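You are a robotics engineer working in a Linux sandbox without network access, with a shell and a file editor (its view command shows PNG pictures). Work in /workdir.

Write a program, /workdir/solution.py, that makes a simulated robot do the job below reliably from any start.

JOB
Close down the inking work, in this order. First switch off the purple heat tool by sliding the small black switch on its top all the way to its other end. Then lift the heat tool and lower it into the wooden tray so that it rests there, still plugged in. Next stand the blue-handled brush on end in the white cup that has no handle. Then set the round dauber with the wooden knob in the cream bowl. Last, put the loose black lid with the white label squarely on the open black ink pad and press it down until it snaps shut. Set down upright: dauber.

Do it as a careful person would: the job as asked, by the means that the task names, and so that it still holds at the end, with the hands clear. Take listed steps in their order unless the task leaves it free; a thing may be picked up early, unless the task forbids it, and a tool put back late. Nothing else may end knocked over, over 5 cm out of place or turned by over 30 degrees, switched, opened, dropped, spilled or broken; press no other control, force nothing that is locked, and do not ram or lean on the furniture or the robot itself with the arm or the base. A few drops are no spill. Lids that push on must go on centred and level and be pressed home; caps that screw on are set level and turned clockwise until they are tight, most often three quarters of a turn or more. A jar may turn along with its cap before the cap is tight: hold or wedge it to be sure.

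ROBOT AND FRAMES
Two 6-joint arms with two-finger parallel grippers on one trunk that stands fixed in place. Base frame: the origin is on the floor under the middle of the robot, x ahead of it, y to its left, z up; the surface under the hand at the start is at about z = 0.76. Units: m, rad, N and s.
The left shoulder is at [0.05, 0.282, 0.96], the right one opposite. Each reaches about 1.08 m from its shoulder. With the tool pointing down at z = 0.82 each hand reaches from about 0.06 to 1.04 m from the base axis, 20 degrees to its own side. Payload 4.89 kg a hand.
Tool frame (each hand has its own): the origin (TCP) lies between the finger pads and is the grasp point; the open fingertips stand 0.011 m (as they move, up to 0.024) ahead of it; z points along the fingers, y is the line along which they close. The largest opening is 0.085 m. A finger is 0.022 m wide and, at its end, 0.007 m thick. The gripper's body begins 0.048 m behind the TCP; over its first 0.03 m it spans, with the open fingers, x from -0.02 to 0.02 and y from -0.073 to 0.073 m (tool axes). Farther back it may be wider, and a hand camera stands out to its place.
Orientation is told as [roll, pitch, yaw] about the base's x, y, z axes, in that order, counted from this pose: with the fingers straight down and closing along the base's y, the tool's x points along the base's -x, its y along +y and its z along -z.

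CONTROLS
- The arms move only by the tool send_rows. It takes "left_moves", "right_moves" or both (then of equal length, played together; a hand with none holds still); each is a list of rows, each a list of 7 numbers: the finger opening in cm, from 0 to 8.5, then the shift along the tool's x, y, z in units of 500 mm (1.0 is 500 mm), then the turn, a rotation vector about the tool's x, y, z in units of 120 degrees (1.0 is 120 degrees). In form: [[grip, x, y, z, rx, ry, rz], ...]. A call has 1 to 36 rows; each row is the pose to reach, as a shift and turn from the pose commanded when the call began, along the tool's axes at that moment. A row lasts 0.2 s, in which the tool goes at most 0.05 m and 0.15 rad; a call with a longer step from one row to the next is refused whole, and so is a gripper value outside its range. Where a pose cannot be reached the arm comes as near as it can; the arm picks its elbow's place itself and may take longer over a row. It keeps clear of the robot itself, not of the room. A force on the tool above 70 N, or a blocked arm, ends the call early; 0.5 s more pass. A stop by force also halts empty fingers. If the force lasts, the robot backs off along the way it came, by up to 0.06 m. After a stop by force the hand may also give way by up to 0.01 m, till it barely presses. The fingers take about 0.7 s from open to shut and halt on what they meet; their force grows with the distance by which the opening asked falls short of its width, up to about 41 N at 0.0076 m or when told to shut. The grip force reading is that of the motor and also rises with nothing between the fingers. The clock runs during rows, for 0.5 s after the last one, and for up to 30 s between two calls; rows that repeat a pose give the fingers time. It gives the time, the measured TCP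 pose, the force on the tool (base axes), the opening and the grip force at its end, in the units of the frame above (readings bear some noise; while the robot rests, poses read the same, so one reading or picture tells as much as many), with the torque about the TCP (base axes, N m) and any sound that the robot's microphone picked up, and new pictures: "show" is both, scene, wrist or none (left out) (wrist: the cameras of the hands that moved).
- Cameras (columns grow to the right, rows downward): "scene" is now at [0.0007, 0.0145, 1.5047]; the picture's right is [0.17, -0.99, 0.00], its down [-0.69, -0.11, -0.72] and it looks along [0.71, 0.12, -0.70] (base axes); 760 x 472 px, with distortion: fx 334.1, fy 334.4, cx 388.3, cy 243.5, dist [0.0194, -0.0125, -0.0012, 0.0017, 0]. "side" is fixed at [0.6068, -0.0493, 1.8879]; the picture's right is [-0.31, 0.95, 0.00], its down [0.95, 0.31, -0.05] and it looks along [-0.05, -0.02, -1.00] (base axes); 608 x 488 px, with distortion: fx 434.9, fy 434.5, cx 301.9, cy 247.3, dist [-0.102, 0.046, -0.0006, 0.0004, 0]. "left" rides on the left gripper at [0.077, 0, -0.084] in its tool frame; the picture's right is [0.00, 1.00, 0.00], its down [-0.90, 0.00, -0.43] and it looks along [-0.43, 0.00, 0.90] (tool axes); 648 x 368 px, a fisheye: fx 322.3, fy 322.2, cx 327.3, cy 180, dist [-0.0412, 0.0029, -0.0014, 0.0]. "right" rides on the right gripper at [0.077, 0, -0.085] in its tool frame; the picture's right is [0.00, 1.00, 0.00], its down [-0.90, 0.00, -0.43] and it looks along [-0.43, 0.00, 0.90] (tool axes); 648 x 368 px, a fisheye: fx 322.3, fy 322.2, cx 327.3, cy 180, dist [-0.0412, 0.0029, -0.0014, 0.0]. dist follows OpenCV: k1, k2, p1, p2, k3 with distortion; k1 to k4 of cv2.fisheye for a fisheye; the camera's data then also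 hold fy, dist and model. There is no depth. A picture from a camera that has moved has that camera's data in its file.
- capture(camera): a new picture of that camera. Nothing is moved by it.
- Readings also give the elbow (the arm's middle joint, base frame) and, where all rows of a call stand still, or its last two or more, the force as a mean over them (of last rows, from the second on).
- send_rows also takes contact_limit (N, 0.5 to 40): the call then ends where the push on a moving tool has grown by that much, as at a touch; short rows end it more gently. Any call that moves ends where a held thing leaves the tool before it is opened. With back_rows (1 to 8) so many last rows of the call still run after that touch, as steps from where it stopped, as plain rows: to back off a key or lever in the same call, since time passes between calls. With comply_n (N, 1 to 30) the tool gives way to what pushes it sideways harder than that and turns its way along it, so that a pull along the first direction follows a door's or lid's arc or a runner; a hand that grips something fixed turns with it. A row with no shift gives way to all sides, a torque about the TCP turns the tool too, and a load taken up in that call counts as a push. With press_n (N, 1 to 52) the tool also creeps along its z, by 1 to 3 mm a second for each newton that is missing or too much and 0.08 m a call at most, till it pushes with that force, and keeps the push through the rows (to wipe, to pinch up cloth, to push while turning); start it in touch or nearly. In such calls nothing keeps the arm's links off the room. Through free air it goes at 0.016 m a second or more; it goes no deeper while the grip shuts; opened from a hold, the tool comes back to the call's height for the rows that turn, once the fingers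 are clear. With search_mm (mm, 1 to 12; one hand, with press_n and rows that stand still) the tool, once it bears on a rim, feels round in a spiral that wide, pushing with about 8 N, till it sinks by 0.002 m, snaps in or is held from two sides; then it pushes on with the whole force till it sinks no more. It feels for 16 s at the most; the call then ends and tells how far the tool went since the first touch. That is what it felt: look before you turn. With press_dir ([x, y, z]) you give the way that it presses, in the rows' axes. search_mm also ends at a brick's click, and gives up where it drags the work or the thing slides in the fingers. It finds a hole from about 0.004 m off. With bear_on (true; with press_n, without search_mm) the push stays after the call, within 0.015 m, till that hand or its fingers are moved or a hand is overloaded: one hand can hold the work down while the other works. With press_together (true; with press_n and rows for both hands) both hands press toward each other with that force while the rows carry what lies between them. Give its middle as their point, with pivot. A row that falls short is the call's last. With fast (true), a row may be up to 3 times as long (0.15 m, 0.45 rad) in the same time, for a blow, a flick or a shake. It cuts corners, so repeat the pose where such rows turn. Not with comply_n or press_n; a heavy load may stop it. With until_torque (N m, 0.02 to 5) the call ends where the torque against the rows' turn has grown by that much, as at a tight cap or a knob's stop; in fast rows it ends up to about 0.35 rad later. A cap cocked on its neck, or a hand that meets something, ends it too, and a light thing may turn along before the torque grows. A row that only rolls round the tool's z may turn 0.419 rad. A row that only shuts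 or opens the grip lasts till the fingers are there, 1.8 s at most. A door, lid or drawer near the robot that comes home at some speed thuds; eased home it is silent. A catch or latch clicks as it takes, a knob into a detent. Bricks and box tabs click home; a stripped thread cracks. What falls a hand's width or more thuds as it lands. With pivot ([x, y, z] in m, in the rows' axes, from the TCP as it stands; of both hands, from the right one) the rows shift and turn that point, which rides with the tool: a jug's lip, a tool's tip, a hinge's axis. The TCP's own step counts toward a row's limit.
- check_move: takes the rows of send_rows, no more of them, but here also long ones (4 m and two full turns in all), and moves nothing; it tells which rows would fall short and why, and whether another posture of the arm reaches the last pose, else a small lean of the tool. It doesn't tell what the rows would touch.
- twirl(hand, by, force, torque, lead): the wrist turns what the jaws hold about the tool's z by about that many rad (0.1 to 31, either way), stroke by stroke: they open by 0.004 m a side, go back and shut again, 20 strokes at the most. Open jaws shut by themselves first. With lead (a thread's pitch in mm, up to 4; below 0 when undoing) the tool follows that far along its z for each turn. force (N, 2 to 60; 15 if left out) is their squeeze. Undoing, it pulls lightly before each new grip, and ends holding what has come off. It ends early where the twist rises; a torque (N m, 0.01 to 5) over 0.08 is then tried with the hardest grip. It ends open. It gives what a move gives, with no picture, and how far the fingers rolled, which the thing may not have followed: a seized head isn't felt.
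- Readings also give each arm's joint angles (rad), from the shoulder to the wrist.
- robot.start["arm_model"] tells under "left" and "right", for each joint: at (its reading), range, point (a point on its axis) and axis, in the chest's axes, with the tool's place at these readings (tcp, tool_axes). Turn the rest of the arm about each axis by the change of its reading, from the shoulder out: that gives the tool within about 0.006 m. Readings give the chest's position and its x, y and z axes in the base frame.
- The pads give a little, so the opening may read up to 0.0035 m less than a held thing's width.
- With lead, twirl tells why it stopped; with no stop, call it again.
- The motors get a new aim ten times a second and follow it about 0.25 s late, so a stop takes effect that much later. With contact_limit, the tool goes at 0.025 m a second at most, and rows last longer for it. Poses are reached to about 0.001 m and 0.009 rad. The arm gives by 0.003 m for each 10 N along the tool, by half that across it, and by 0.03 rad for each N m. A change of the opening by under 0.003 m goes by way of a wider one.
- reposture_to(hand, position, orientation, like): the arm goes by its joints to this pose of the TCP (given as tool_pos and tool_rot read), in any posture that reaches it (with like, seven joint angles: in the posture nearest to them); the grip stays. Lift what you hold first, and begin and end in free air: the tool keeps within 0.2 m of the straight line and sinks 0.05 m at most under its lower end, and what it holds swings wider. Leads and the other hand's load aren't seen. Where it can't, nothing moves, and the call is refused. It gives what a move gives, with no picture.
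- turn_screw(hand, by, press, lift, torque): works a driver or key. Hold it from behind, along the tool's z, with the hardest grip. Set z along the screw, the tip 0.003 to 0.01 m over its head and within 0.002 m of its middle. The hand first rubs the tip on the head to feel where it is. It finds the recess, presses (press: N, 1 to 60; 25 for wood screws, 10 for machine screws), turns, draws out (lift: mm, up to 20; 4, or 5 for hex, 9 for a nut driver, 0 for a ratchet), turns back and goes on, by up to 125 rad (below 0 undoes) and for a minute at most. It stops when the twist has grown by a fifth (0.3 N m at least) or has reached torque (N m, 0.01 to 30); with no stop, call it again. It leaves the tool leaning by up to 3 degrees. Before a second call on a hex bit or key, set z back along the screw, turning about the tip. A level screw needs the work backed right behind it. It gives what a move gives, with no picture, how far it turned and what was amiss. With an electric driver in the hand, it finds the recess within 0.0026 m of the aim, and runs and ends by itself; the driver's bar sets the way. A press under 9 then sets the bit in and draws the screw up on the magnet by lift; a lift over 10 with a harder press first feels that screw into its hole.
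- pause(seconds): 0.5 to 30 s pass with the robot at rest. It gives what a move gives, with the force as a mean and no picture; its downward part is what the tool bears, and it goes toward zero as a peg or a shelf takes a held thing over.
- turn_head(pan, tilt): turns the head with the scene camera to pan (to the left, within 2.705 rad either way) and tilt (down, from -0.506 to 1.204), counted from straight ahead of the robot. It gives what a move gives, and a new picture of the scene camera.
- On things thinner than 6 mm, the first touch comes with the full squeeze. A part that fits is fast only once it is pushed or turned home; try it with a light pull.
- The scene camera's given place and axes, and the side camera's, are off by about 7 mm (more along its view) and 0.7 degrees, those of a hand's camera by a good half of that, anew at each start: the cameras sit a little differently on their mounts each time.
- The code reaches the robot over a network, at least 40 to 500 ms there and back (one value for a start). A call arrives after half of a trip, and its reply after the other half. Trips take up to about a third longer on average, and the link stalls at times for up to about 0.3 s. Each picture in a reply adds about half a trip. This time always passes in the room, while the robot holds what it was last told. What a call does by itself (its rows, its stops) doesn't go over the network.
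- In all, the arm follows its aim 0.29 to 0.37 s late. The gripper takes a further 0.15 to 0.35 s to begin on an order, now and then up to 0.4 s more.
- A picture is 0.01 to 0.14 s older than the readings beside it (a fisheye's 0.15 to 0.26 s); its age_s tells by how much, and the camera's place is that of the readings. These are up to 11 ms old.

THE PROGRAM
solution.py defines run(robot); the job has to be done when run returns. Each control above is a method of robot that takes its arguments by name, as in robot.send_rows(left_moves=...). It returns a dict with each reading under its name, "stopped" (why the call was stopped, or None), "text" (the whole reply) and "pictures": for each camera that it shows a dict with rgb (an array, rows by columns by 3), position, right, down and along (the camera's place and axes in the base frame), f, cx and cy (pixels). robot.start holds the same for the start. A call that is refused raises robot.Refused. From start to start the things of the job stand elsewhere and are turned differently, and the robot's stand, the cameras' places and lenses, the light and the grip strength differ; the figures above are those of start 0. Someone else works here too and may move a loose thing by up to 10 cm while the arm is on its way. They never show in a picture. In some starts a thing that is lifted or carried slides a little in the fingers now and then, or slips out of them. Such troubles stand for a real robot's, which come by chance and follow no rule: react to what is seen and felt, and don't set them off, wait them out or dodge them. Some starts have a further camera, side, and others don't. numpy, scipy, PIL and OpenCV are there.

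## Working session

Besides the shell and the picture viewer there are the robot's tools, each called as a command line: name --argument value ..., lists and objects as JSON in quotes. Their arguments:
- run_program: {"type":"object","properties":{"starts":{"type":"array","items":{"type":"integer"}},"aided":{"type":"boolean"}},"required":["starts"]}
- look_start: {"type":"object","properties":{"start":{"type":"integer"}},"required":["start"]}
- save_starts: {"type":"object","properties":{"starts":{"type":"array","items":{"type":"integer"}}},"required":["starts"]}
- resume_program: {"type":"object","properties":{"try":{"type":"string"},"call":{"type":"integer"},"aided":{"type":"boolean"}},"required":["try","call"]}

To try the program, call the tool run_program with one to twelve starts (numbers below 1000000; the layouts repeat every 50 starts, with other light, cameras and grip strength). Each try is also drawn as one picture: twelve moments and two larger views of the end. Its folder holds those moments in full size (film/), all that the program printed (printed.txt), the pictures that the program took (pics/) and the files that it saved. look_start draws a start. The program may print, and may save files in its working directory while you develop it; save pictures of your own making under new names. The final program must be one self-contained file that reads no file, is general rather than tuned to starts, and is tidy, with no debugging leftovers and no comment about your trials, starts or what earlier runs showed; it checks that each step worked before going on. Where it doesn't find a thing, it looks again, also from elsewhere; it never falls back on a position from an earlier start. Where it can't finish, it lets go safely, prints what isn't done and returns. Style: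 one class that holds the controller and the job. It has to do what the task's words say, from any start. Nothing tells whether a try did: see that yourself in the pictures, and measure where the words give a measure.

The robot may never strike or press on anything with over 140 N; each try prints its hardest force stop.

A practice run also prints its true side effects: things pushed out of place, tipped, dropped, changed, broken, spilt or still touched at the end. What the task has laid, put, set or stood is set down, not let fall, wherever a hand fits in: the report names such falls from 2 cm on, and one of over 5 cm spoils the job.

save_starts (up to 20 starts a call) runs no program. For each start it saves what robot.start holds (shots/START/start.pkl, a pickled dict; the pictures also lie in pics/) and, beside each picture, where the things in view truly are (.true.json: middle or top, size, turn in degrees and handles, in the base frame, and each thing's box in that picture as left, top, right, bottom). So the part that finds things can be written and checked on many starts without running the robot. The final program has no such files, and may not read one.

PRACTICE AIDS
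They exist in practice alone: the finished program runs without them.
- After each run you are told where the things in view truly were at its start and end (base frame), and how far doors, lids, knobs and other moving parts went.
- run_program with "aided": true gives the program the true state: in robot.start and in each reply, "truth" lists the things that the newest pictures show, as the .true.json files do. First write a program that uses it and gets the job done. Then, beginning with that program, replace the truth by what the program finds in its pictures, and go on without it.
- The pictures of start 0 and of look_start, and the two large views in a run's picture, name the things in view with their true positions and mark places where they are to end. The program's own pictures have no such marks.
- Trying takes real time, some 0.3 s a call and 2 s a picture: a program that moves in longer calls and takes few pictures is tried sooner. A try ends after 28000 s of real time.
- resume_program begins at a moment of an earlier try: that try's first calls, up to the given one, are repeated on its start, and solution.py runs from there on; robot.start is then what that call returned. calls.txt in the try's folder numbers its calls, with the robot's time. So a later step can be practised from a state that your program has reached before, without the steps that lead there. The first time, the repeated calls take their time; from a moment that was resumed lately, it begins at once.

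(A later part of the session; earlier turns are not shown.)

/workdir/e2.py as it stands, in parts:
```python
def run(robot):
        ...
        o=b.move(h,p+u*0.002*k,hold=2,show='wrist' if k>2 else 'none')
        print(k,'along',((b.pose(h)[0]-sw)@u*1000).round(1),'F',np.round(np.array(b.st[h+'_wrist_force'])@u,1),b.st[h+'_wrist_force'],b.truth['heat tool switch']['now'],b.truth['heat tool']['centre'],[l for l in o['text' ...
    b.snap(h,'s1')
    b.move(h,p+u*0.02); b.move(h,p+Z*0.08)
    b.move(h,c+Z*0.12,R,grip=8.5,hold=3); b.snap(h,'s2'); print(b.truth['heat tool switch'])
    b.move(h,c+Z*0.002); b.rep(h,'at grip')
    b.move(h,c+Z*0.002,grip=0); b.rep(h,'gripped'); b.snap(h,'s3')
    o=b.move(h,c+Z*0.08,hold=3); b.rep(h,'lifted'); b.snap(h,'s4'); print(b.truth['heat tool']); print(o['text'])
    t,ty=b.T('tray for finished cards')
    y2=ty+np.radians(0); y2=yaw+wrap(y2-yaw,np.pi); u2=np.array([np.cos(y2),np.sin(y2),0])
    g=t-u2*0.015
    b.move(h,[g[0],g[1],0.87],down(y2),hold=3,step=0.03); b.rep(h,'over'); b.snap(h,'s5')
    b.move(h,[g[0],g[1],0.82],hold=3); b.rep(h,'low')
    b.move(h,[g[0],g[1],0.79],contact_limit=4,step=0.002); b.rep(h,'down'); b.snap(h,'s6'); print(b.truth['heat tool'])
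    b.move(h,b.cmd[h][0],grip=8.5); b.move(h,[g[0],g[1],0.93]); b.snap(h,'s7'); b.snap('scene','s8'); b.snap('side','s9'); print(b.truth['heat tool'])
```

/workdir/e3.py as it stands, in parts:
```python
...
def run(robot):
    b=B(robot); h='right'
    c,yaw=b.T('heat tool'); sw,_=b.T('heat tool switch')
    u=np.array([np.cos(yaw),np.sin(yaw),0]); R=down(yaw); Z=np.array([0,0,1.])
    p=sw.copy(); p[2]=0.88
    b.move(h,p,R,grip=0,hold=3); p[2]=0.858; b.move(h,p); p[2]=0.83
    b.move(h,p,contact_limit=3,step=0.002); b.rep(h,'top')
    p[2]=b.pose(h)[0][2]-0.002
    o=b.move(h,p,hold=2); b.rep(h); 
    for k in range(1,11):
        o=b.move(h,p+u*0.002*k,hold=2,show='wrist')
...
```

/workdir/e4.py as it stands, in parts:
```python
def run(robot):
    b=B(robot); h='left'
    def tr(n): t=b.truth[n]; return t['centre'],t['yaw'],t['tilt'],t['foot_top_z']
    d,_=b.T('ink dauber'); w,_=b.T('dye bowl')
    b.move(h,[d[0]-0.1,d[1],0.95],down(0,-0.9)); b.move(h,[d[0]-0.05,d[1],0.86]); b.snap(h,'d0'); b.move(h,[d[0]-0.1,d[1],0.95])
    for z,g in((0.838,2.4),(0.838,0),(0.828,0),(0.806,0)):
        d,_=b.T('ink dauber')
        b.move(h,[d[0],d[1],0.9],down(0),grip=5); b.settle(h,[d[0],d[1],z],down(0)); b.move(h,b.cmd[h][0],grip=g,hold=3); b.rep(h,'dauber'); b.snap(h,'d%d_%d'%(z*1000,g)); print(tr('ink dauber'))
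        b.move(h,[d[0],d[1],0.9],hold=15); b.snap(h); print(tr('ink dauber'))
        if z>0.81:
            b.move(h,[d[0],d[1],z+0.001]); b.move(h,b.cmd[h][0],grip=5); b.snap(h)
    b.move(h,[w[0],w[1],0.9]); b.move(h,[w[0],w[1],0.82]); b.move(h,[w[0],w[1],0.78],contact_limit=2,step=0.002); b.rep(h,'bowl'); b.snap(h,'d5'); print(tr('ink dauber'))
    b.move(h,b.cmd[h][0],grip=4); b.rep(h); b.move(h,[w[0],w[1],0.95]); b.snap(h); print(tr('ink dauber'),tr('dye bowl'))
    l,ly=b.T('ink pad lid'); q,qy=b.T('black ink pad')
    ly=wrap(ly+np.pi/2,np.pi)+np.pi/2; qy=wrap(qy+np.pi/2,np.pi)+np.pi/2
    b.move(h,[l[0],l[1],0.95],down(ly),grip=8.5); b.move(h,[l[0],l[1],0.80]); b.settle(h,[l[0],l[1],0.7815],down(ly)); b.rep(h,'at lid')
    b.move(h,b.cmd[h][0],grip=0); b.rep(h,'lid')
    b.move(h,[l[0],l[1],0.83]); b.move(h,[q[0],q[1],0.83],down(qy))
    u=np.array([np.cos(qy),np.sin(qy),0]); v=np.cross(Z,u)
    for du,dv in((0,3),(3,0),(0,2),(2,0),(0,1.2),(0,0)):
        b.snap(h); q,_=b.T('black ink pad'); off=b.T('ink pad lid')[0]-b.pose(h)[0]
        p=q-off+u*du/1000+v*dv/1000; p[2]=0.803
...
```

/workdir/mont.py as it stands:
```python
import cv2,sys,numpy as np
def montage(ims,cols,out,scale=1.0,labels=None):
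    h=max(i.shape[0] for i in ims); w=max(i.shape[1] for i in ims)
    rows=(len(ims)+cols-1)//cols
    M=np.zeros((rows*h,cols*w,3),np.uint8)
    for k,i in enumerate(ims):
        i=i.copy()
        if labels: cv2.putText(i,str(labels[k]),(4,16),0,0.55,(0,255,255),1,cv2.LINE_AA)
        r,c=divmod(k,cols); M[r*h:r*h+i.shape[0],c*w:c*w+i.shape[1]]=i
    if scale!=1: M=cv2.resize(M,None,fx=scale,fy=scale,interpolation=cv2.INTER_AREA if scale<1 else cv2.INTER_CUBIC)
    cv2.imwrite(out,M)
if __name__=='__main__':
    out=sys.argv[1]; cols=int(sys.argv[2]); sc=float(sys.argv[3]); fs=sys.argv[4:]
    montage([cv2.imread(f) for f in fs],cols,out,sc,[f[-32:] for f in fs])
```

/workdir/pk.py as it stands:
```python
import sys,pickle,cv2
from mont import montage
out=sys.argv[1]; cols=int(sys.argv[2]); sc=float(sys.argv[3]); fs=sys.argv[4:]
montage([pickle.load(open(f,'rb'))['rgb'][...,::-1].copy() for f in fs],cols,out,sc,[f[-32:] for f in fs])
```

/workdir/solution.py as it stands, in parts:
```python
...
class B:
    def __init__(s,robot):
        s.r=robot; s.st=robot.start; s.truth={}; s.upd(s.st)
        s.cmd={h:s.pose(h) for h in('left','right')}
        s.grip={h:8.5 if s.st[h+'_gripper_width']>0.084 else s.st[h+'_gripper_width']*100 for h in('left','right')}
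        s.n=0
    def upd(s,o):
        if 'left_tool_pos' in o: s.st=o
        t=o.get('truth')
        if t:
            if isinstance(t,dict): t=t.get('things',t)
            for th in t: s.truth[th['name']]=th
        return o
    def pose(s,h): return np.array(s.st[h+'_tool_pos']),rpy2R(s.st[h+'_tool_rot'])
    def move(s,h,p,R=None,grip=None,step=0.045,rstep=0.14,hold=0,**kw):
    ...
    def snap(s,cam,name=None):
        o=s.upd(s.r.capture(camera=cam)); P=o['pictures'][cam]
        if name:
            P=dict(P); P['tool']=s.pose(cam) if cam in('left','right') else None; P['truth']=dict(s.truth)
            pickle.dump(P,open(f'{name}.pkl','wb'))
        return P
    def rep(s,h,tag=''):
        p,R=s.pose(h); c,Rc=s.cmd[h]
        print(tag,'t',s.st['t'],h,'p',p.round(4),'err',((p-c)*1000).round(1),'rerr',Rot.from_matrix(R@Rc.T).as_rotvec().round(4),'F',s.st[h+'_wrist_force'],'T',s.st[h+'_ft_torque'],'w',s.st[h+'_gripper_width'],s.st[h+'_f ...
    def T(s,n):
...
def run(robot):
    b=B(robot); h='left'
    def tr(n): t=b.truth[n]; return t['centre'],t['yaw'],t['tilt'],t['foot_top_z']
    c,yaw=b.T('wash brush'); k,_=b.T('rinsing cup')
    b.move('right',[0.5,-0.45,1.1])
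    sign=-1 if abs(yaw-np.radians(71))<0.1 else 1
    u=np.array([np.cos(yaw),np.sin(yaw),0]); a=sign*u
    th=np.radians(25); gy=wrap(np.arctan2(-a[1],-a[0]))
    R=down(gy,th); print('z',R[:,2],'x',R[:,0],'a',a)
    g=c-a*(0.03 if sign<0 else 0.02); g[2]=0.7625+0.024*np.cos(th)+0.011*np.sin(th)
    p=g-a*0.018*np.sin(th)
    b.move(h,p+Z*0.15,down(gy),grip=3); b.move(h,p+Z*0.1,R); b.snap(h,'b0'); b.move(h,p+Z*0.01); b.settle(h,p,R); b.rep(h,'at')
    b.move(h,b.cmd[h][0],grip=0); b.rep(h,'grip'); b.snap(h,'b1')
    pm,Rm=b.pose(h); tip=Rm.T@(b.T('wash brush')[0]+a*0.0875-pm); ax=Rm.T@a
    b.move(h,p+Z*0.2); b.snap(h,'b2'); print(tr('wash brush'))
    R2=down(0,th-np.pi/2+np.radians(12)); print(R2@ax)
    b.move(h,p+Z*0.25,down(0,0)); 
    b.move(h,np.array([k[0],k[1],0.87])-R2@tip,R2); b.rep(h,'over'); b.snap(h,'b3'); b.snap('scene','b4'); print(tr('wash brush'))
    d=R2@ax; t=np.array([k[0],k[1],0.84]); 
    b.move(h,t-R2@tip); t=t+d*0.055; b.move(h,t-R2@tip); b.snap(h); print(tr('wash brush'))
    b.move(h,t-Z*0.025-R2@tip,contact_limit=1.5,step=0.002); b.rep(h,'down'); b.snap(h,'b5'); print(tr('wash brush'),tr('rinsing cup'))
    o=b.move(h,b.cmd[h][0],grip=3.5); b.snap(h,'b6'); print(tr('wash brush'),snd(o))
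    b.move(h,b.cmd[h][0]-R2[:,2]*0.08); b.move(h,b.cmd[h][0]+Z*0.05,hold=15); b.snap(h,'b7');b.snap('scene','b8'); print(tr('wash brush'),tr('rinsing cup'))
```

View /workdir/v/a.png

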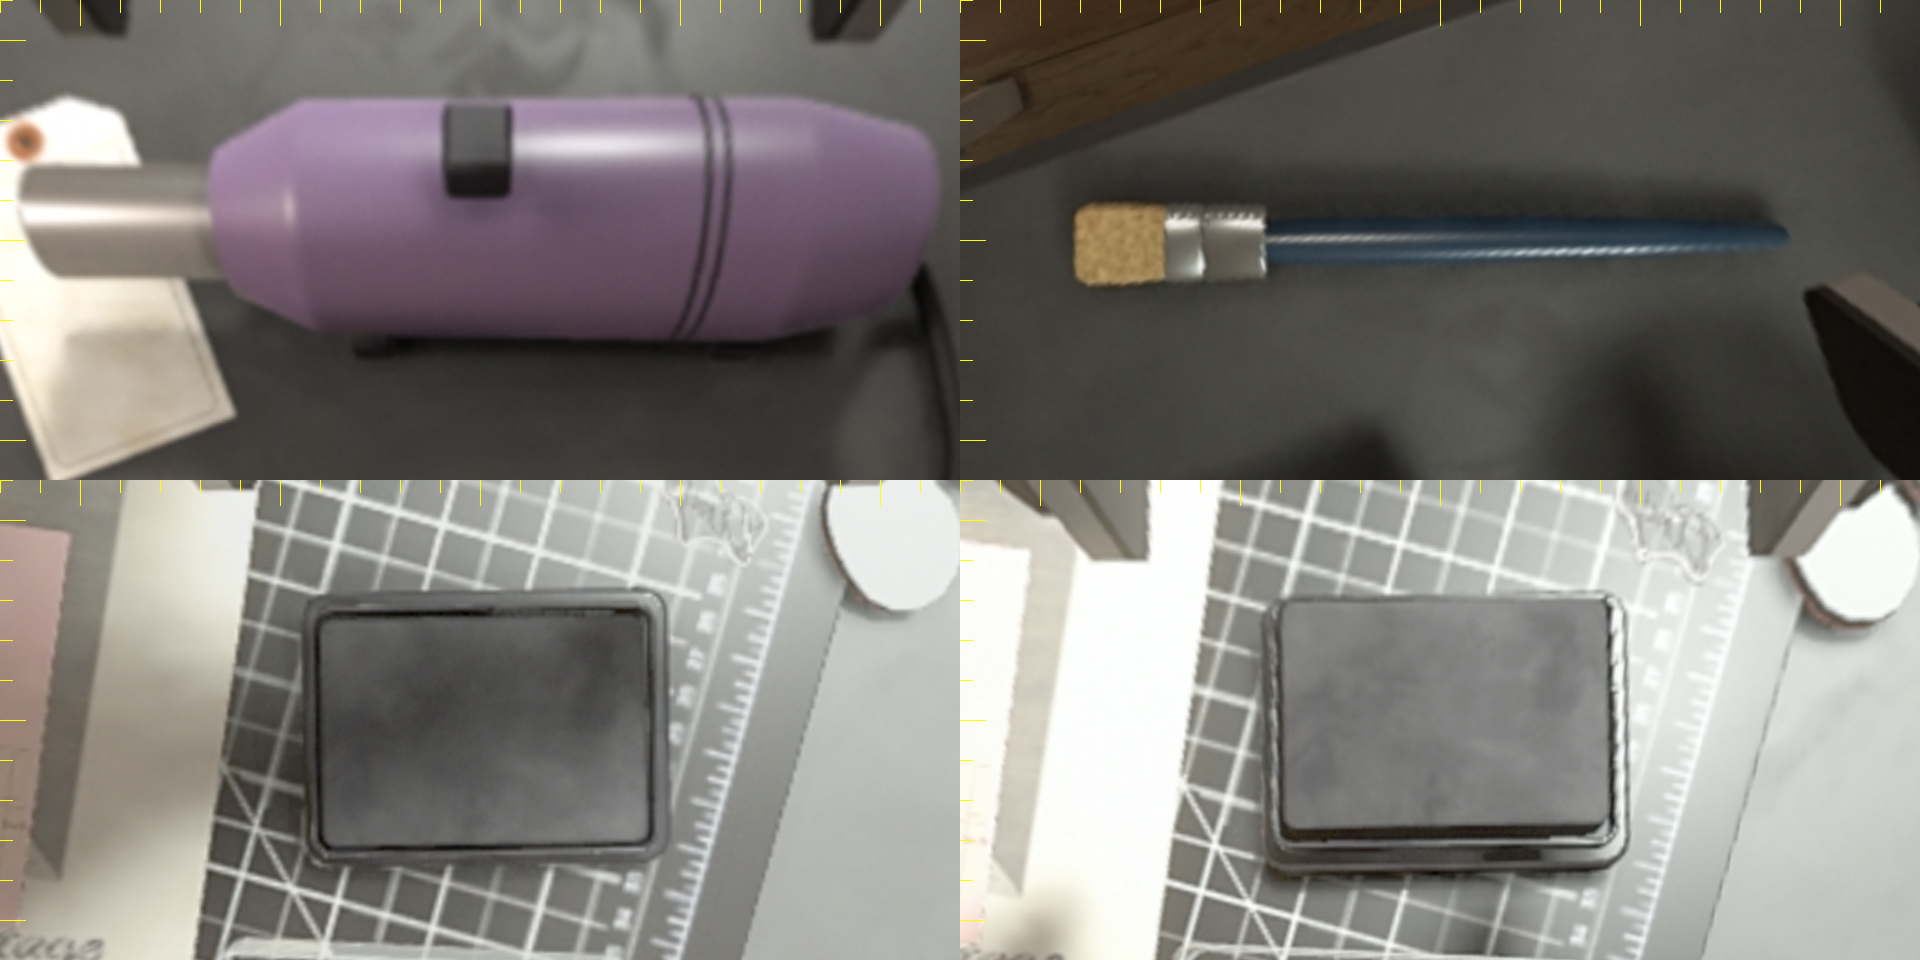

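```bash
cd /workdir; cat > a1.py <<'E'
import numpy as np, cv2, pickle
from scipy.spatial.transform import Rotation
TABLE=0.76; UP=np.array([0,0,1.]); DOWN=np.diag([-1.,1,-1])
def turn(seq,a): return Rotation.from_euler(seq,a).as_matrix()
def wrap(a,p=2*np.pi): return (a+p/2)%p-p/2
def heading(a): return np.array([np.cos(a),np.sin(a),0.])
def down(yaw,pitch=0.): return turn('ZY',[yaw,pitch])@DOWN
NAMES=dict(tool='heat tool',switch='heat tool switch',tray='tray for finished cards',brush='wash brush',cup='rinsing cup',dauber='ink dauber',bowl='dye bowl',pad='black ink pad',lid='ink pad lid')
class Lost(Exception): pass
class J:
    def __init__(s,robot):
        s.robot=robot; s.now=robot.start; s.truth={}; s.take(s.now); s.n=0; s.grip={'left':0.085,'right':0.085}
        s.exp={}
    def take(s,o):
        if 'left_tool_pos' in o: s.now=o
        for th in o.get('truth') or []:
            old=s.truth.get(th['name'])
            if old and th['name']!='heat tool cord' and th['name']!='heat tool switch' and th['name']!=NAMES.get(getattr(s,'held',None)) and np.linalg.norm(np.subtract(old['centre'],th['centre']))>0.004: print('  MOVED',th['name'],old['centre'],old.get('yaw'),'->',th['centre'],th.get('yaw'),th.get('tilt'),'t',o.get('t'),'after',s.tag)
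            s.truth[th['name']]=th
        for l in o['text'].split('\n'):
            if 'heard' in l: print('  ',l)
        return o
    def pose(s,h): return np.array(s.now[h+'_tool_pos']),turn('xyz',s.now[h+'_tool_rot'])@DOWN
    def wrist(s,h,p,R):
        side=1 if h=='right' else -1
        w=p-0.242*R[:,2]-[0.06,-0.42*side,0.96]; r=np.hypot(*w[:2])
        al=np.arctan2(w[1],w[0])-np.arcsin(side*0.134/max(r,0.14))
        a,b,c=Rotation.from_matrix(turn('z',-al)@R@DOWN).as_euler('YXZ')
        reach=np.hypot(np.sqrt(max(r*r-0.134**2,0))-0.1*np.cos(a),w[2]+0.1*np.sin(a))
        return np.array([al,a,b,c]),reach
    def ok(s,h,p,R):
        q,r=s.wrist(h,p,R); return 0.22<r<0.8 and abs(q[3])<2.85 and abs(q[2])<1.1 and -1.3<q[1]<0.7
    def send(s,h,poses,**kw):
        p,R=s.pose(h)
        rows=[[float(x) for x in (s.grip[h]*100,*(R.T@(a-p)/0.5),*(Rotation.from_matrix(R.T@b).as_rotvec()/(2*np.pi/3)))] for a,b in poses]
        o=s.take(s.robot.send_rows(**{h+'_moves':rows},**kw))
        if o['stopped'] and 'as much as was asked' not in o['stopped']:
            print('  STOP',s.tag,o['t'],o['stopped'][:200],s.pose(h)[0],o[h+'_gripper_width'])
            if s.held: raise Lost()
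        return o
    def move(s,h,p,R=None,grip=None,step=0.04,hold=0,**kw):
        if grip is not None: s.grip[h]=grip
        p=np.array(p,float)
        if R is None: R=s.pose(h)[1]
        while True:
            p0,R0=s.pose(h); q0,q1=s.wrist(h,p0,R0)[0],s.wrist(h,p,R)[0]
            d=q1-q0
            n=max(1,int(np.ceil(max(np.linalg.norm(p-p0)/step,np.linalg.norm([d[1],d[2],abs(d[3]+d[0])+0.5*abs(d[0])])/0.11))))
            W=[(p0+(p-p0)*k/n,turn('z',(q0+d*k/n)[0])@turn('YXZ',(q0+d*k/n)[1:])@DOWN) for k in range(1,n+1)]+[(p,R)]*hold
            o=s.send(h,W[:36],**kw)
            if o['stopped'] or n<=36:
                if not o['stopped'] and np.linalg.norm(s.pose(h)[0]-p)>0.006: print('  SHORT',s.tag,p,s.pose(h)[0],o['text'][:200])
                return o
    def settle(s,h,p,R):
        for i in range(4):
            s.move(h,p,R)
            if np.linalg.norm(s.pose(h)[0]-p)<0.0007: break
    def shift(s,h,d,**kw): return s.move(h,s.pose(h)[0]+d,**kw)
    def jaws(s,h,w): return s.shift(h,np.zeros(3),grip=w)
    def travel(s,h,p,R,z=0.98,**kw):
        p0=s.pose(h)[0]
        if p0[2]<z-0.005: s.move(h,[*p0[:2],z])
        if p[2]<z-0.005: s.move(h,[*p[:2],z],R,**kw); s.move(h,p,R,hold=2)
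        else: s.move(h,p,R,hold=2,**kw)
    def look(s,h,tag):
        s.tag=tag
        P=dict(s.take(s.robot.capture(camera=h))['pictures'][h]); P.update(tool=s.pose(h),truth=dict(s.truth),hand=h,tag=tag,width=s.now[h+'_gripper_width'])
        pickle.dump(P,open(f'{s.n:02d}_{tag}.pkl','wb')); s.n+=1
        if s.held:
            t=s.truth[NAMES[s.held]]; p,R=s.pose(h); print('  held',tag,(R.T@(t['centre']-p)*1000).round(1),t['yaw'],t['tilt'],P['width'])
    def T(s,n): t=s.truth[NAMES[n]]; return np.array(t['centre']),np.radians(t.get('yaw',0))
    def view(s,h,n,yaw,height,tag,off=(0,0),z=0.98):
        c,_=s.T(n); R=down(yaw); p=c+UP*height+R@[*off,0]
        s.travel(h,p,R,z); s.look(h,tag)
    def best(s,h,p,yaws):
        c=[y for y in yaws if s.ok(h,p,down(y))] or yaws
        return min(c,key=lambda y:abs(s.wrist(h,p,down(y))[0][3]))
    def survey(s):
        for h,sg in(('right',-1),('left',1)):
            c=np.array([0.64,sg*0.2,TABLE])
            for k,(yaw,pitch,dist) in enumerate(((0,0,0.42),(-1.6*sg,0.2,0.36),(0,-0.4,0.36),(1.6*sg,0,0.36))):
                R=down(yaw,pitch); p=c-R@([0.077,0,-0.084]+dist*np.array([-0.43,0,0.9]))
                if k==0 and h=='right': s.move('left',[0.36,0.52,1.08],down(0))
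                s.move(h,p,R,hold=2); s.look(h,f'survey{k}')
            if h=='right': s.move('right',[0.36,-0.45,1.08],down(0))
        s.move('left',[0.36,0.52,1.08],down(0))
    def tool(s):
        h='right'; c,yaw=s.T('tool'); t,ty=s.T('tray')
        final=min([ty+k*np.pi+d for k in(0,1) for d in(-0.42,0.42)],key=lambda a:abs(wrap(a+np.radians(75))))
        rot=wrap(final-yaw)
        opts=[]
        for g in(yaw,yaw+np.pi):
            q0=s.wrist(h,c,down(g))[0]; q1=s.wrist(h,t,down(g+rot))[0]
            if abs(q0[3])<2.85 and abs(q1[3])<2.85 and abs(q1[0]+q1[3]-q0[0]-q0[3]-rot)<0.1: opts.append(g)
        g=min(opts,key=np.sin) if opts else s.best(h,c,[yaw,yaw+np.pi]); print('tool',np.degrees([yaw,final,rot,wrap(g)]).round(),len(opts))
        R=down(g); s.view(h,'tool',g,0.14,'tool'); s.view(h,'tool',g,0.09,'tool_near',z=0)
        sw,_=s.T('switch'); u=heading(yaw); p=sw+UP*0.038
        s.jaws(h,0); s.move(h,p,R); s.shift(h,-UP*0.015,contact_limit=3,step=0.002); s.shift(h,-UP*0.0025)
        s.shift(h,u*0.017,step=0.002); s.shift(h,UP*0.03); s.grip[h]=0.085
        s.view(h,'tool',g,0.09,'tool_off',z=0); print('switch',s.truth['heat tool switch']['now'])
        c,yaw=s.T('tool'); u=heading(yaw); p=c+u*0.012+UP*0.004
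        s.move(h,p,R,grip=0.075,contact_limit=8); s.jaws(h,0); s.held='tool'; s.look(h,'tool_grip')
        s.shift(h,UP*0.1,step=0.02); s.look(h,'tool_lift')
        t,ty=s.T('tray'); R2=down(g+rot); p2=t+heading(final)*(0.012-0.006); p2[2]=p[2]+0.1
        s.move(h,p2,R2,step=0.02,hold=2); s.look(h,'tool_over')
        t,ty=s.T('tray'); p2=t+heading(final)*(0.012-0.006); p2[2]=p[2]+0.03
        s.move(h,p2,R2,step=0.02); s.look(h,'tool_low'); s.shift(h,-UP*0.035,contact_limit=4,step=0.002); print('down',s.pose(h)[0][2]-p[2])
        s.held=None; s.jaws(h,0.07); s.shift(h,UP*0.14,hold=2); s.look(h,'tool_done'); print(s.truth['heat tool'])
        s.look('scene','scene_tool') if False else None
        s.travel(h,np.array([0.36,-0.45,1.08]),down(0),grip=0.085)
    def brush(s):
        h='left'; c,yaw=s.T('brush')
        s.view(h,'brush',s.best(h,c,[yaw+np.pi/2,yaw-np.pi/2]),0.15,'brush')
        c,yaw=s.T('brush'); th=np.radians(25); k,_=s.T('cup')
        opts=[]
        for sign in(-1,1):
            a=sign*heading(yaw); R=down(np.arctan2(-a[1],-a[0]),th); g=c-a*0.025; g[2]=0.7625+0.024*np.cos(th)+0.011*np.sin(th); p=g-a*0.018*np.sin(th)
            if s.ok(h,p,R): opts.append((min(np.linalg.norm((p-a*0.02-k)[:2]),0.12)-0.001*sign,sign,a,R,p))
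        _,sign,a,R,p=max(opts,key=lambda o:o[0]); print('brush',sign,_)
        s.travel(h,p+UP*0.1,R,grip=0.028); s.look(h,'brush_above'); s.move(h,p+UP*0.01,R,contact_limit=6); s.settle(h,p,R); s.look(h,'brush_at')
        s.jaws(h,0); s.held='brush'; pm,Rm=s.pose(h); tip=Rm.T@(c+a*0.0875-pm); s.look(h,'brush_grip')
        s.shift(h,UP*0.13,step=0.025); s.look(h,'brush_lift')
        lid,_=s.T('lid'); k,_=s.T('cup')
        best=None
        for g in np.radians(np.arange(-180,180,15)):
            R2=down(g,th-np.pi/2+np.radians(17)); p2=np.array([*k[:2],0.765])-R2@tip
            if s.ok(h,p2,R2) and s.ok(h,p2+UP*0.1,R2):
                sc=min(min(np.linalg.norm((k+heading(g)*0.08-s.T(n)[0])[:2]) for n in('lid','pad','bowl')),0.16)-0.01*abs(s.wrist(h,p2,R2)[0][3])
                if best is None or sc>best[0]: best=(sc,g,R2,p2)
        _,g,R2,p2=best; print('lean',np.degrees(g),_)
        R1=down(g,-0.15); s.move(h,np.array([*k[:2],0.87])-R1@tip,R1,step=0.025,hold=2); s.look(h,'brush_over')
        k,_=s.T('cup'); p2=np.array([*k[:2],0.765])-R2@tip
        s.move(h,p2+UP*0.1,R2,hold=2); s.look(h,'brush_up')
        s.move(h,p2+UP*0.04,R2,hold=1,step=0.015); s.look(h,'brush_in'); s.move(h,p2+UP*0.008,R2)
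        s.shift(h,-UP*0.014,contact_limit=1.5,step=0.002); print('down',s.pose(h)[0][2]-p2[2]); s.held=None
        s.jaws(h,0.03); s.shift(h,-R2[:,2]*0.07,hold=3); s.look(h,'brush_free'); print(s.truth['wash brush']['tilt'])
        s.shift(h,UP*0.06); s.view(h,'cup',g,0.2,'brush_done',z=1.0); print(s.truth['wash brush']['tilt'])
    def dauber(s):
        h='left'; s.grip[h]=0.085; s.view(h,'dauber',0,0.12,'dauber'); c,_=s.T('dauber'); R=down(0)
        s.move(h,c+UP*0.06,R,grip=0.055,hold=2); s.look(h,'dauber_near'); c,_=s.T('dauber')
        s.move(h,c+UP*0.06,R); s.move(h,[*c[:2],0.81],R,contact_limit=5); s.jaws(h,0); s.held='dauber'; s.look(h,'dauber_grip')
        s.shift(h,UP*0.16,step=0.025); s.look(h,'dauber_lift')
        w,_=s.T('bowl'); s.move(h,[w[0]+0.03,w[1],0.97],R,step=0.025); s.move(h,[w[0]+0.05,w[1],0.9],R,hold=2); s.look(h,'dauber_over'); w,_=s.T('bowl')
        s.move(h,[*w[:2],0.86],R,hold=2); s.look(h,'dauber_low'); s.move(h,[*w[:2],0.81],R); s.shift(h,-UP*0.02,contact_limit=2,step=0.002); print('down',s.pose(h)[0][2]); s.held=None
        s.jaws(h,0.043); s.shift(h,UP*0.11,hold=2); s.look(h,'dauber_done'); print(s.truth['ink dauber']['tilt'])
    def lid(s):
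        h='left'; s.grip[h]=0.085; q,qy=s.T('pad'); l,ly=s.T('lid')
        g=wrap(qy,np.pi)
        s.view(h,'pad',g+np.pi/2,0.1,'pad_a',off=(-0.035,0)); s.view(h,'pad',g,0.1,'pad_b',off=(-0.035,0),z=0)
        gl=g+wrap(ly-g,np.pi)
        s.view(h,'lid',gl,0.12,'lid',z=0.95); l,ly=s.T('lid'); gl=g+wrap(ly-g,np.pi); R=down(gl)
        s.move(h,l+UP*0.05,R,grip=0.08,hold=2); s.look(h,'lid_near')
        s.move(h,[*l[:2],0.785],R,contact_limit=5); s.settle(h,np.array([*l[:2],0.781]),R); s.jaws(h,0); s.held='lid'; s.look(h,'lid_grip')
        s.shift(h,UP*0.15,step=0.025,hold=2); s.look(h,'lid_lift')
        s.view(h,'pad',g,0.1,'pad_c',off=(-0.03,0.1),z=0.93); s.view(h,'pad',g,0.1,'pad_d',off=(-0.03,-0.1),z=0)
        s.view(h,'pad',g+np.pi/2,0.16,'pad_e',off=(-0.055,0),z=0)
        q,qy=s.T('pad'); g=g+wrap(qy-g,np.pi); R=down(g); s.move(h,[*q[:2],0.83],R,hold=2); s.look(h,'lid_over')
        q,qy=s.T('pad'); off=s.T('lid')[0]-s.pose(h)[0]; p=q-off; p[2]=0.789-off[2]
        s.settle(h,p,R); s.shift(h,-UP*0.015,contact_limit=4,step=0.001); print('down',s.pose(h)[0][2]+off[2])
        o=s.send(h,[s.pose(h)]*8,press_n=18); print('pressed',s.pose(h)[0][2]+off[2],o[h+'_wrist_force'],o['stopped']); s.held=None
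        s.jaws(h,0.082); s.shift(h,UP*0.08,hold=2); s.look(h,'lid_done'); print(s.truth['ink pad lid'])
        s.shift(h,UP*0.1)
def run(robot):
    J.tag=''; J.held=None
    j=J(robot); j.survey()
    for f in(j.tool,j.brush,j.dauber,j.lid):
        try: f()
        except Lost:
            h='right' if f==j.tool else 'left'; n=j.held; j.held=None
            j.shift(h,np.zeros(3),hold=8); j.look(h,'lost'); print('LOST',n,j.truth[NAMES[n]])
            j.travel(h,np.array([0.36,-0.45 if h=='right' else 0.5,1.08]),down(0),grip=0.085)
E
cp a1.py solution.py
```

```text
(no output)
```

run_program --starts '[1,7]' --aided true

```text
start 1: the program ran to its end; ended at 208 s after 132 calls; force stops 0; side effects: none; picture: runs/008_start1/film.png
truly, at the start (base frame, m): heat tool switch middle [0.796, -0.243, 0.82], slid to 0.012 (shut 0.0, open 0.012); heat tool middle [0.796, -0.244, 0.788], turned 83.0 degrees; tray for finished cards middle [0.57, -0.202, 0.773], turned -164.0 degrees; wash brush middle [0.578, -0.028, 0.765], turned 2.0 degrees; rinsing cup middle [0.572, 0.098, 0.8], turned -2.0 degrees; ink dauber middle [0.81, 0.191, 0.814], turned -90.0 degrees; dye bowl middle [0.413, 0.179, 0.782], turned -86.0 degrees; black ink pad middle [0.81, 0.191, 0.771], turned -74.0 degrees; white tag middle [0.69, -0.26, 0.76], turned -96.0 degrees; square acrylic block middle [0.702, 0.178, 0.77], turned -77.0 degrees; long lettering stamp middle [0.702, 0.178, 0.764], turned 103.0 degrees; heat tool cord middle [0.689, -0.37, 0.766]; ink pad lid middle [0.72, -0.04, 0.766], turned -90.0 degrees; kraft backing card middle [0.685, -0.4, 0.76], turned -86.0 degrees; pink ledger card middle [0.766, 0.383, 0.763], turned -82.0 degrees
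truly, at the end (base frame, m): heat tool switch middle [0.564, -0.204, 0.832], slid to 0.0 (shut 0.0, open 0.012); heat tool middle [0.574, -0.197, 0.8], turned -140.0 degrees; tray for finished cards middle [0.57, -0.202, 0.773], turned -164.0 degrees; wash brush middle [0.6, 0.106, 0.847], turned 17.0 degrees; rinsing cup middle [0.572, 0.098, 0.8], turned -2.0 degrees; ink dauber middle [0.413, 0.179, 0.802], turned -90.0 degrees; dye bowl middle [0.413, 0.179, 0.782], turned -86.0 degrees; black ink pad middle [0.81, 0.191, 0.771], turned -74.0 degrees; ink pad lid middle [0.81, 0.191, 0.777], turned -74.0 degrees; small monogram stamp middle [0.878, 0.151, 0.764], turned -106.0 degrees; square acrylic block middle [0.702, 0.178, 0.77], turned -77.0 degrees; long lettering stamp middle [0.702, 0.178, 0.764], turned 103.0 degrees; postcard lettering stamp middle [0.921, 0.203, 0.764], turned -165.0 degrees; grey pear stamp middle [0.89, 0.105, 0.765], turned -90.0 degrees; pink label stamp middle [0.947, 0.154, 0.765], turned 147.0 degrees; grey key stamp middle [0.926, 0.094, 0.764], turned -90.0 degrees
truly, parts that move: heat tool switch slides from 0 (shut) to 12 (open) mm: 12 at the start, -0 to 12 on the way, 0 at the end
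tool [  83. -140.  137.  -97.] 1
   heard: click
switch -0.0
  held tool_grip [-12.5   0.2   4.4] 83.0 0 0.0501
  held tool_lift [-12.3   0.5   4. ] 83.0 0 0.0501
  held tool_over [-13.2  -0.3   4.8] -140.0 0 0.0501
  held tool_low [-12.3  -0.3   4.3] -140.0 0 0.0501
down 0.0121
{'name': 'heat tool', 'centre': [0.574, -0.197, 0.8], 'size': [0.204, 0.052, 0.056], 'yaw': -140.0, 'tilt': 2, 'foot_top_z': [0.771, 0.829]}
brush -1 0.121
  held brush_grip [19.1 -0.8 35.4] 3.0 2 0.0096
  held brush_lift [19.8 -1.2 35.4] 3.0 2 0.0096
lean 14.999999999999998 0.1539786016982563
  held brush_over [19.3 -0.9 35.9] 16.0 33 0.0096
  held brush_up [19.1 -0.1 35.7] 18.0 72 0.0096
  held brush_in [19.8 -0.5 35.6] 18.0 72 0.0096
down 0.0015872907478006182
  MOVED wash brush [0.596, 0.105, 0.85] 17.0 -> [0.6, 0.106, 0.847] 17.0 67 t 122.0 after brush_in
67
67
  held dauber_grip [-0.2 -0.2 -4.2] -90.0 0 0.0339
  held dauber_lift [ 0.5 -0.1 -4.1] -90.0 0 0.0339
  held dauber_over [-0.1 -0.6 -3.4] -90.0 0 0.0339
  held dauber_low [ 0.5  0.2 -3.7] -91.0 0 0.0339
down 0.7982
0
  held lid_grip [-0.6 -0.2 13.9] -90.0 0 0.0694
  held lid_lift [-0.  -0.1 14.6] -90.0 0 0.0694
  held pad_c [-0.6 -0.5 14.7] -74.0 1 0.0694
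  held pad_d [-0.4  0.3 14.8] -74.0 0 0.0694
  held pad_e [-0.5 -0.1 14.7] 16.0 0 0.0694
  held lid_over [-1.   0.  14.4] -73.0 1 0.0694
down 0.7780999999999999
   heard: snap
pressed 0.7770999999999999 [-2.3, -1.1, 18.2] None
  SHORT lid_over [0.8096 0.1918 0.8705] [0.8084 0.1924 0.8613] t: 206.2
left_tool_pos: [0.8084, 0.1924, 0.8613]
left_tool_rot: [0.005, 0.002, -1.292]
left_wrist_force: [0.4, 0.7, 0.2]
left_mean force: [-0.36, -0.36, 0.44]
left_ft_torque: [0.0, -0.02, 0.02]
left_g
{'name': 'ink pad lid', 'centre': [0.81, 0.191, 0.777], 'size': [0.092, 0.069, 0.013], 'yaw': -74.0, 'tilt': 0, 'foot_top_z': [0.771, 0.784]}

start 7: the program ran to its end; ended at 222 s after 135 calls; force stops 0; side effects: none; picture: runs/008_start7/film.png
truly, at the start (base frame, m): heat tool switch middle [0.919, -0.316, 0.82], slid to 0.012 (shut 0.0, open 0.012); heat tool middle [0.919, -0.317, 0.788], turned 88.0 degrees; tray for finished cards middle [0.553, -0.181, 0.772], turned -138.0 degrees; wash brush middle [0.487, 0.093, 0.765], turned 86.0 degrees; rinsing cup middle [0.648, -0.011, 0.8], turned 4.0 degrees; ink dauber middle [0.86, 0.191, 0.814], turned -90.0 degrees; dye bowl middle [0.487, 0.337, 0.782], turned 88.0 degrees; black ink pad middle [0.86, 0.191, 0.771], turned -74.0 degrees; square acrylic block middle [0.752, 0.178, 0.77], turned -77.0 degrees; long lettering stamp middle [0.752, 0.178, 0.764], turned 103.0 degrees; pink ledger card middle [0.816, 0.383, 0.763], turned -82.0 degrees; white tag middle [0.74, -0.26, 0.76], turned -96.0 degrees; heat tool cord middle [0.702, -0.366, 0.766]; scrap paper sheet middle [0.856, 0.422, 0.763]
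truly, at the end (base frame, m): heat tool switch middle [0.549, -0.188, 0.828], slid to 0.0 (shut 0.0, open 0.012); heat tool middle [0.554, -0.177, 0.796], turned -115.0 degrees; tray for finished cards middle [0.554, -0.18, 0.772], turned -137.0 degrees; wash brush middle [0.633, -0.036, 0.848], turned -121.0 degrees; rinsing cup middle [0.648, -0.011, 0.8], turned 4.0 degrees; ink dauber middle [0.487, 0.338, 0.802], turned -90.0 degrees; dye bowl middle [0.487, 0.337, 0.782], turned 88.0 degrees; black ink pad middle [0.861, 0.191, 0.771], turned -74.0 degrees; ink pad lid middle [0.861, 0.191, 0.777], turned -74.0 degrees; small monogram stamp middle [0.928, 0.151, 0.764], turned -106.0 degrees; square acrylic block middle [0.752, 0.178, 0.77], turned -77.0 degrees; long lettering stamp middle [0.752, 0.178, 0.764], turned 103.0 degrees; postcard lettering stamp middle [0.971, 0.203, 0.764], turned -165.0 degrees; grey pear stamp middle [0.94, 0.105, 0.765], turned -90.0 degrees; pink label stamp middle [0.997, 0.154, 0.765], turned 147.0 degrees; grey key stamp middle [0.976, 0.094, 0.764], turned -90.0 degrees
truly, parts that move: heat tool switch slides from 0 (shut) to 12 (open) mm: 12 at the start, -0 to 12 on the way, 0 at the end
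tool [  88. -114.  158.  -92.] 1
   heard: click
switch -0.0
  held tool_grip [-13.9   0.2   3.9] 88.0 0 0.0506
  held tool_lift [-14.3   0.2   3.6] 88.0 0 0.0506
  held tool_over [-13.7  -0.    3.6] -114.0 0 0.0506
  held tool_low [-14.2   0.4   4. ] -114.0 0 0.0506
down 0.009099999999999997
{'name': 'heat tool', 'centre': [0.554, -0.177, 0.796], 'size': [0.204, 0.052, 0.056], 'yaw': -115.0, 'tilt': 1, 'foot_top_z': [0.767, 0.825]}
brush -1 0.121
  held brush_grip [19.2  0.1 34.5] 86.0 1 0.0094
  held brush_lift [18.5 -0.  33.6] 86.0 1 0.0094
lean -119.99999999999999 0.13990034616663216
  held brush_over [18.8  0.2 34. ] -120.0 33 0.0094
  held brush_up [19.4 -0.2 34.7] -121.0 72 0.0094
  held brush_in [18.9  0.5 34.2] -120.0 72 0.0094
down 0.0007902578120674297
  MOVED wash brush [0.635, -0.033, 0.85] -121.0 -> [0.633, -0.036, 0.848] -121.0 68 t 131.4 after brush_in
68
68
  held dauber_grip [-1.5 -0.2 -3.4] -90.0 0 0.0335
  held dauber_lift [-1.2 -0.4 -3.2] -90.0 0 0.0335
  held dauber_over [-1.5 -0.2 -2.9] -90.0 1 0.0335
  held dauber_low [-0.7 -0.5 -2.9] -90.0 1 0.0335
down 0.7992
0
  held lid_grip [ 0.3  0.5 14.2] -90.0 0 0.0687
  held lid_lift [-0.1 -0.1 14.8] -90.0 0 0.0687
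  SHORT lid_lift [0.96439529 0.18972588 0.93      ] [0.9139 0.1349 0.9292] t: 196.2
left_tool_pos: [0.9139, 0.1349, 0.9292]
left_tool_rot: [0.009, -0.004, -1.358]
left_wrist_force: [0.4, -0.4, -0.4]
left_ft_torque: [-0.01, 0.02, 0.03]
left_gripper_width: 0.0687
left_finger_f
  SHORT lid_lift [0.96439529 0.18972588 0.871     ] [0.9225 0.1469 0.9176] t: 197.2
left_tool_pos: [0.9225, 0.1469, 0.9176]
left_tool_rot: [0.011, -0.004, -1.349]
left_wrist_force: [-0.3, -0.6, 0.1]
left_ft_torque: [-0.01, -0.01, 0.0]
left_gripper_width: 0.0687
left_finger_f
  held pad_c [ 1.   0.6 15.6] -77.0 0 0.0687
  held pad_d [ 0.4 -0.4 15. ] -73.0 1 0.0687
  held pad_e [ 0.7 -0.1 14.8] 16.0 0 0.0687
  held lid_over [ 0.5  0.2 15.1] -73.0 1 0.0687
down 0.7777
   heard: snap
pressed 0.7765 [-2.8, -1.2, 17.5] None
  SHORT lid_over [0.8612 0.1907 0.8708] [0.8616 0.1905 0.8621] t: 220.4
left_tool_pos: [0.8616, 0.1905, 0.8621]
left_tool_rot: [0.002, 0.009, -1.293]
left_wrist_force: [-0.5, 1.0, -0.4]
left_mean force: [-0.25, -0.2, 0.34]
left_ft_torque: [0.02, -0.01, 0.01]
left
{'name': 'ink pad lid', 'centre': [0.861, 0.191, 0.777], 'size': [0.092, 0.069, 0.013], 'yaw': -74.0, 'tilt': 0, 'foot_top_z': [0.771, 0.784]}
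```

```bash
cd /workdir; ls runs/008_start1/*.pkl | xargs -n1 basename | tr '\n' ' '; python3 pk.py v/a.png 4 0.75 runs/008_start1/0[0-7]*.pkl runs/008_start1/*_tool_{lift,over,low,done}.pkl runs/008_start7/*_tool_{lift,over,low,done}.pkl
```

```text
00_survey0.pkl 01_survey1.pkl 02_survey2.pkl 03_survey3.pkl 04_survey0.pkl 05_survey1.pkl 06_survey2.pkl 07_survey3.pkl 08_tool.pkl 09_tool_near.pkl 10_tool_off.pkl 11_tool_grip.pkl 12_tool_lift.pkl 13_tool_over.pkl 14_tool_low.pkl 15_tool_done.pkl 16_brush.pkl 17_brush_above.pkl 18_brush_at.pkl 19_brush_grip.pkl 20_brush_lift.pkl 21_brush_over.pkl 22_brush_up.pkl 23_brush_in.pkl 24_brush_free.pkl 25_brush_done.pkl 26_dauber.pkl 27_dauber_near.pkl 28_dauber_grip.pkl 29_dauber_lift.pkl 30_dauber_over.pkl 31_dauber_low.pkl 32_dauber_done.pkl 33_pad_a.pkl 34_pad_b.pkl 35_lid.pkl 36_lid_near.pkl 37_lid_grip.pkl 38_lid_lift.pkl 39_pad_c.pkl 40_pad_d.pkl 41_pad_e.pkl 42_lid_over.pkl 43_lid_done.pkl 
```

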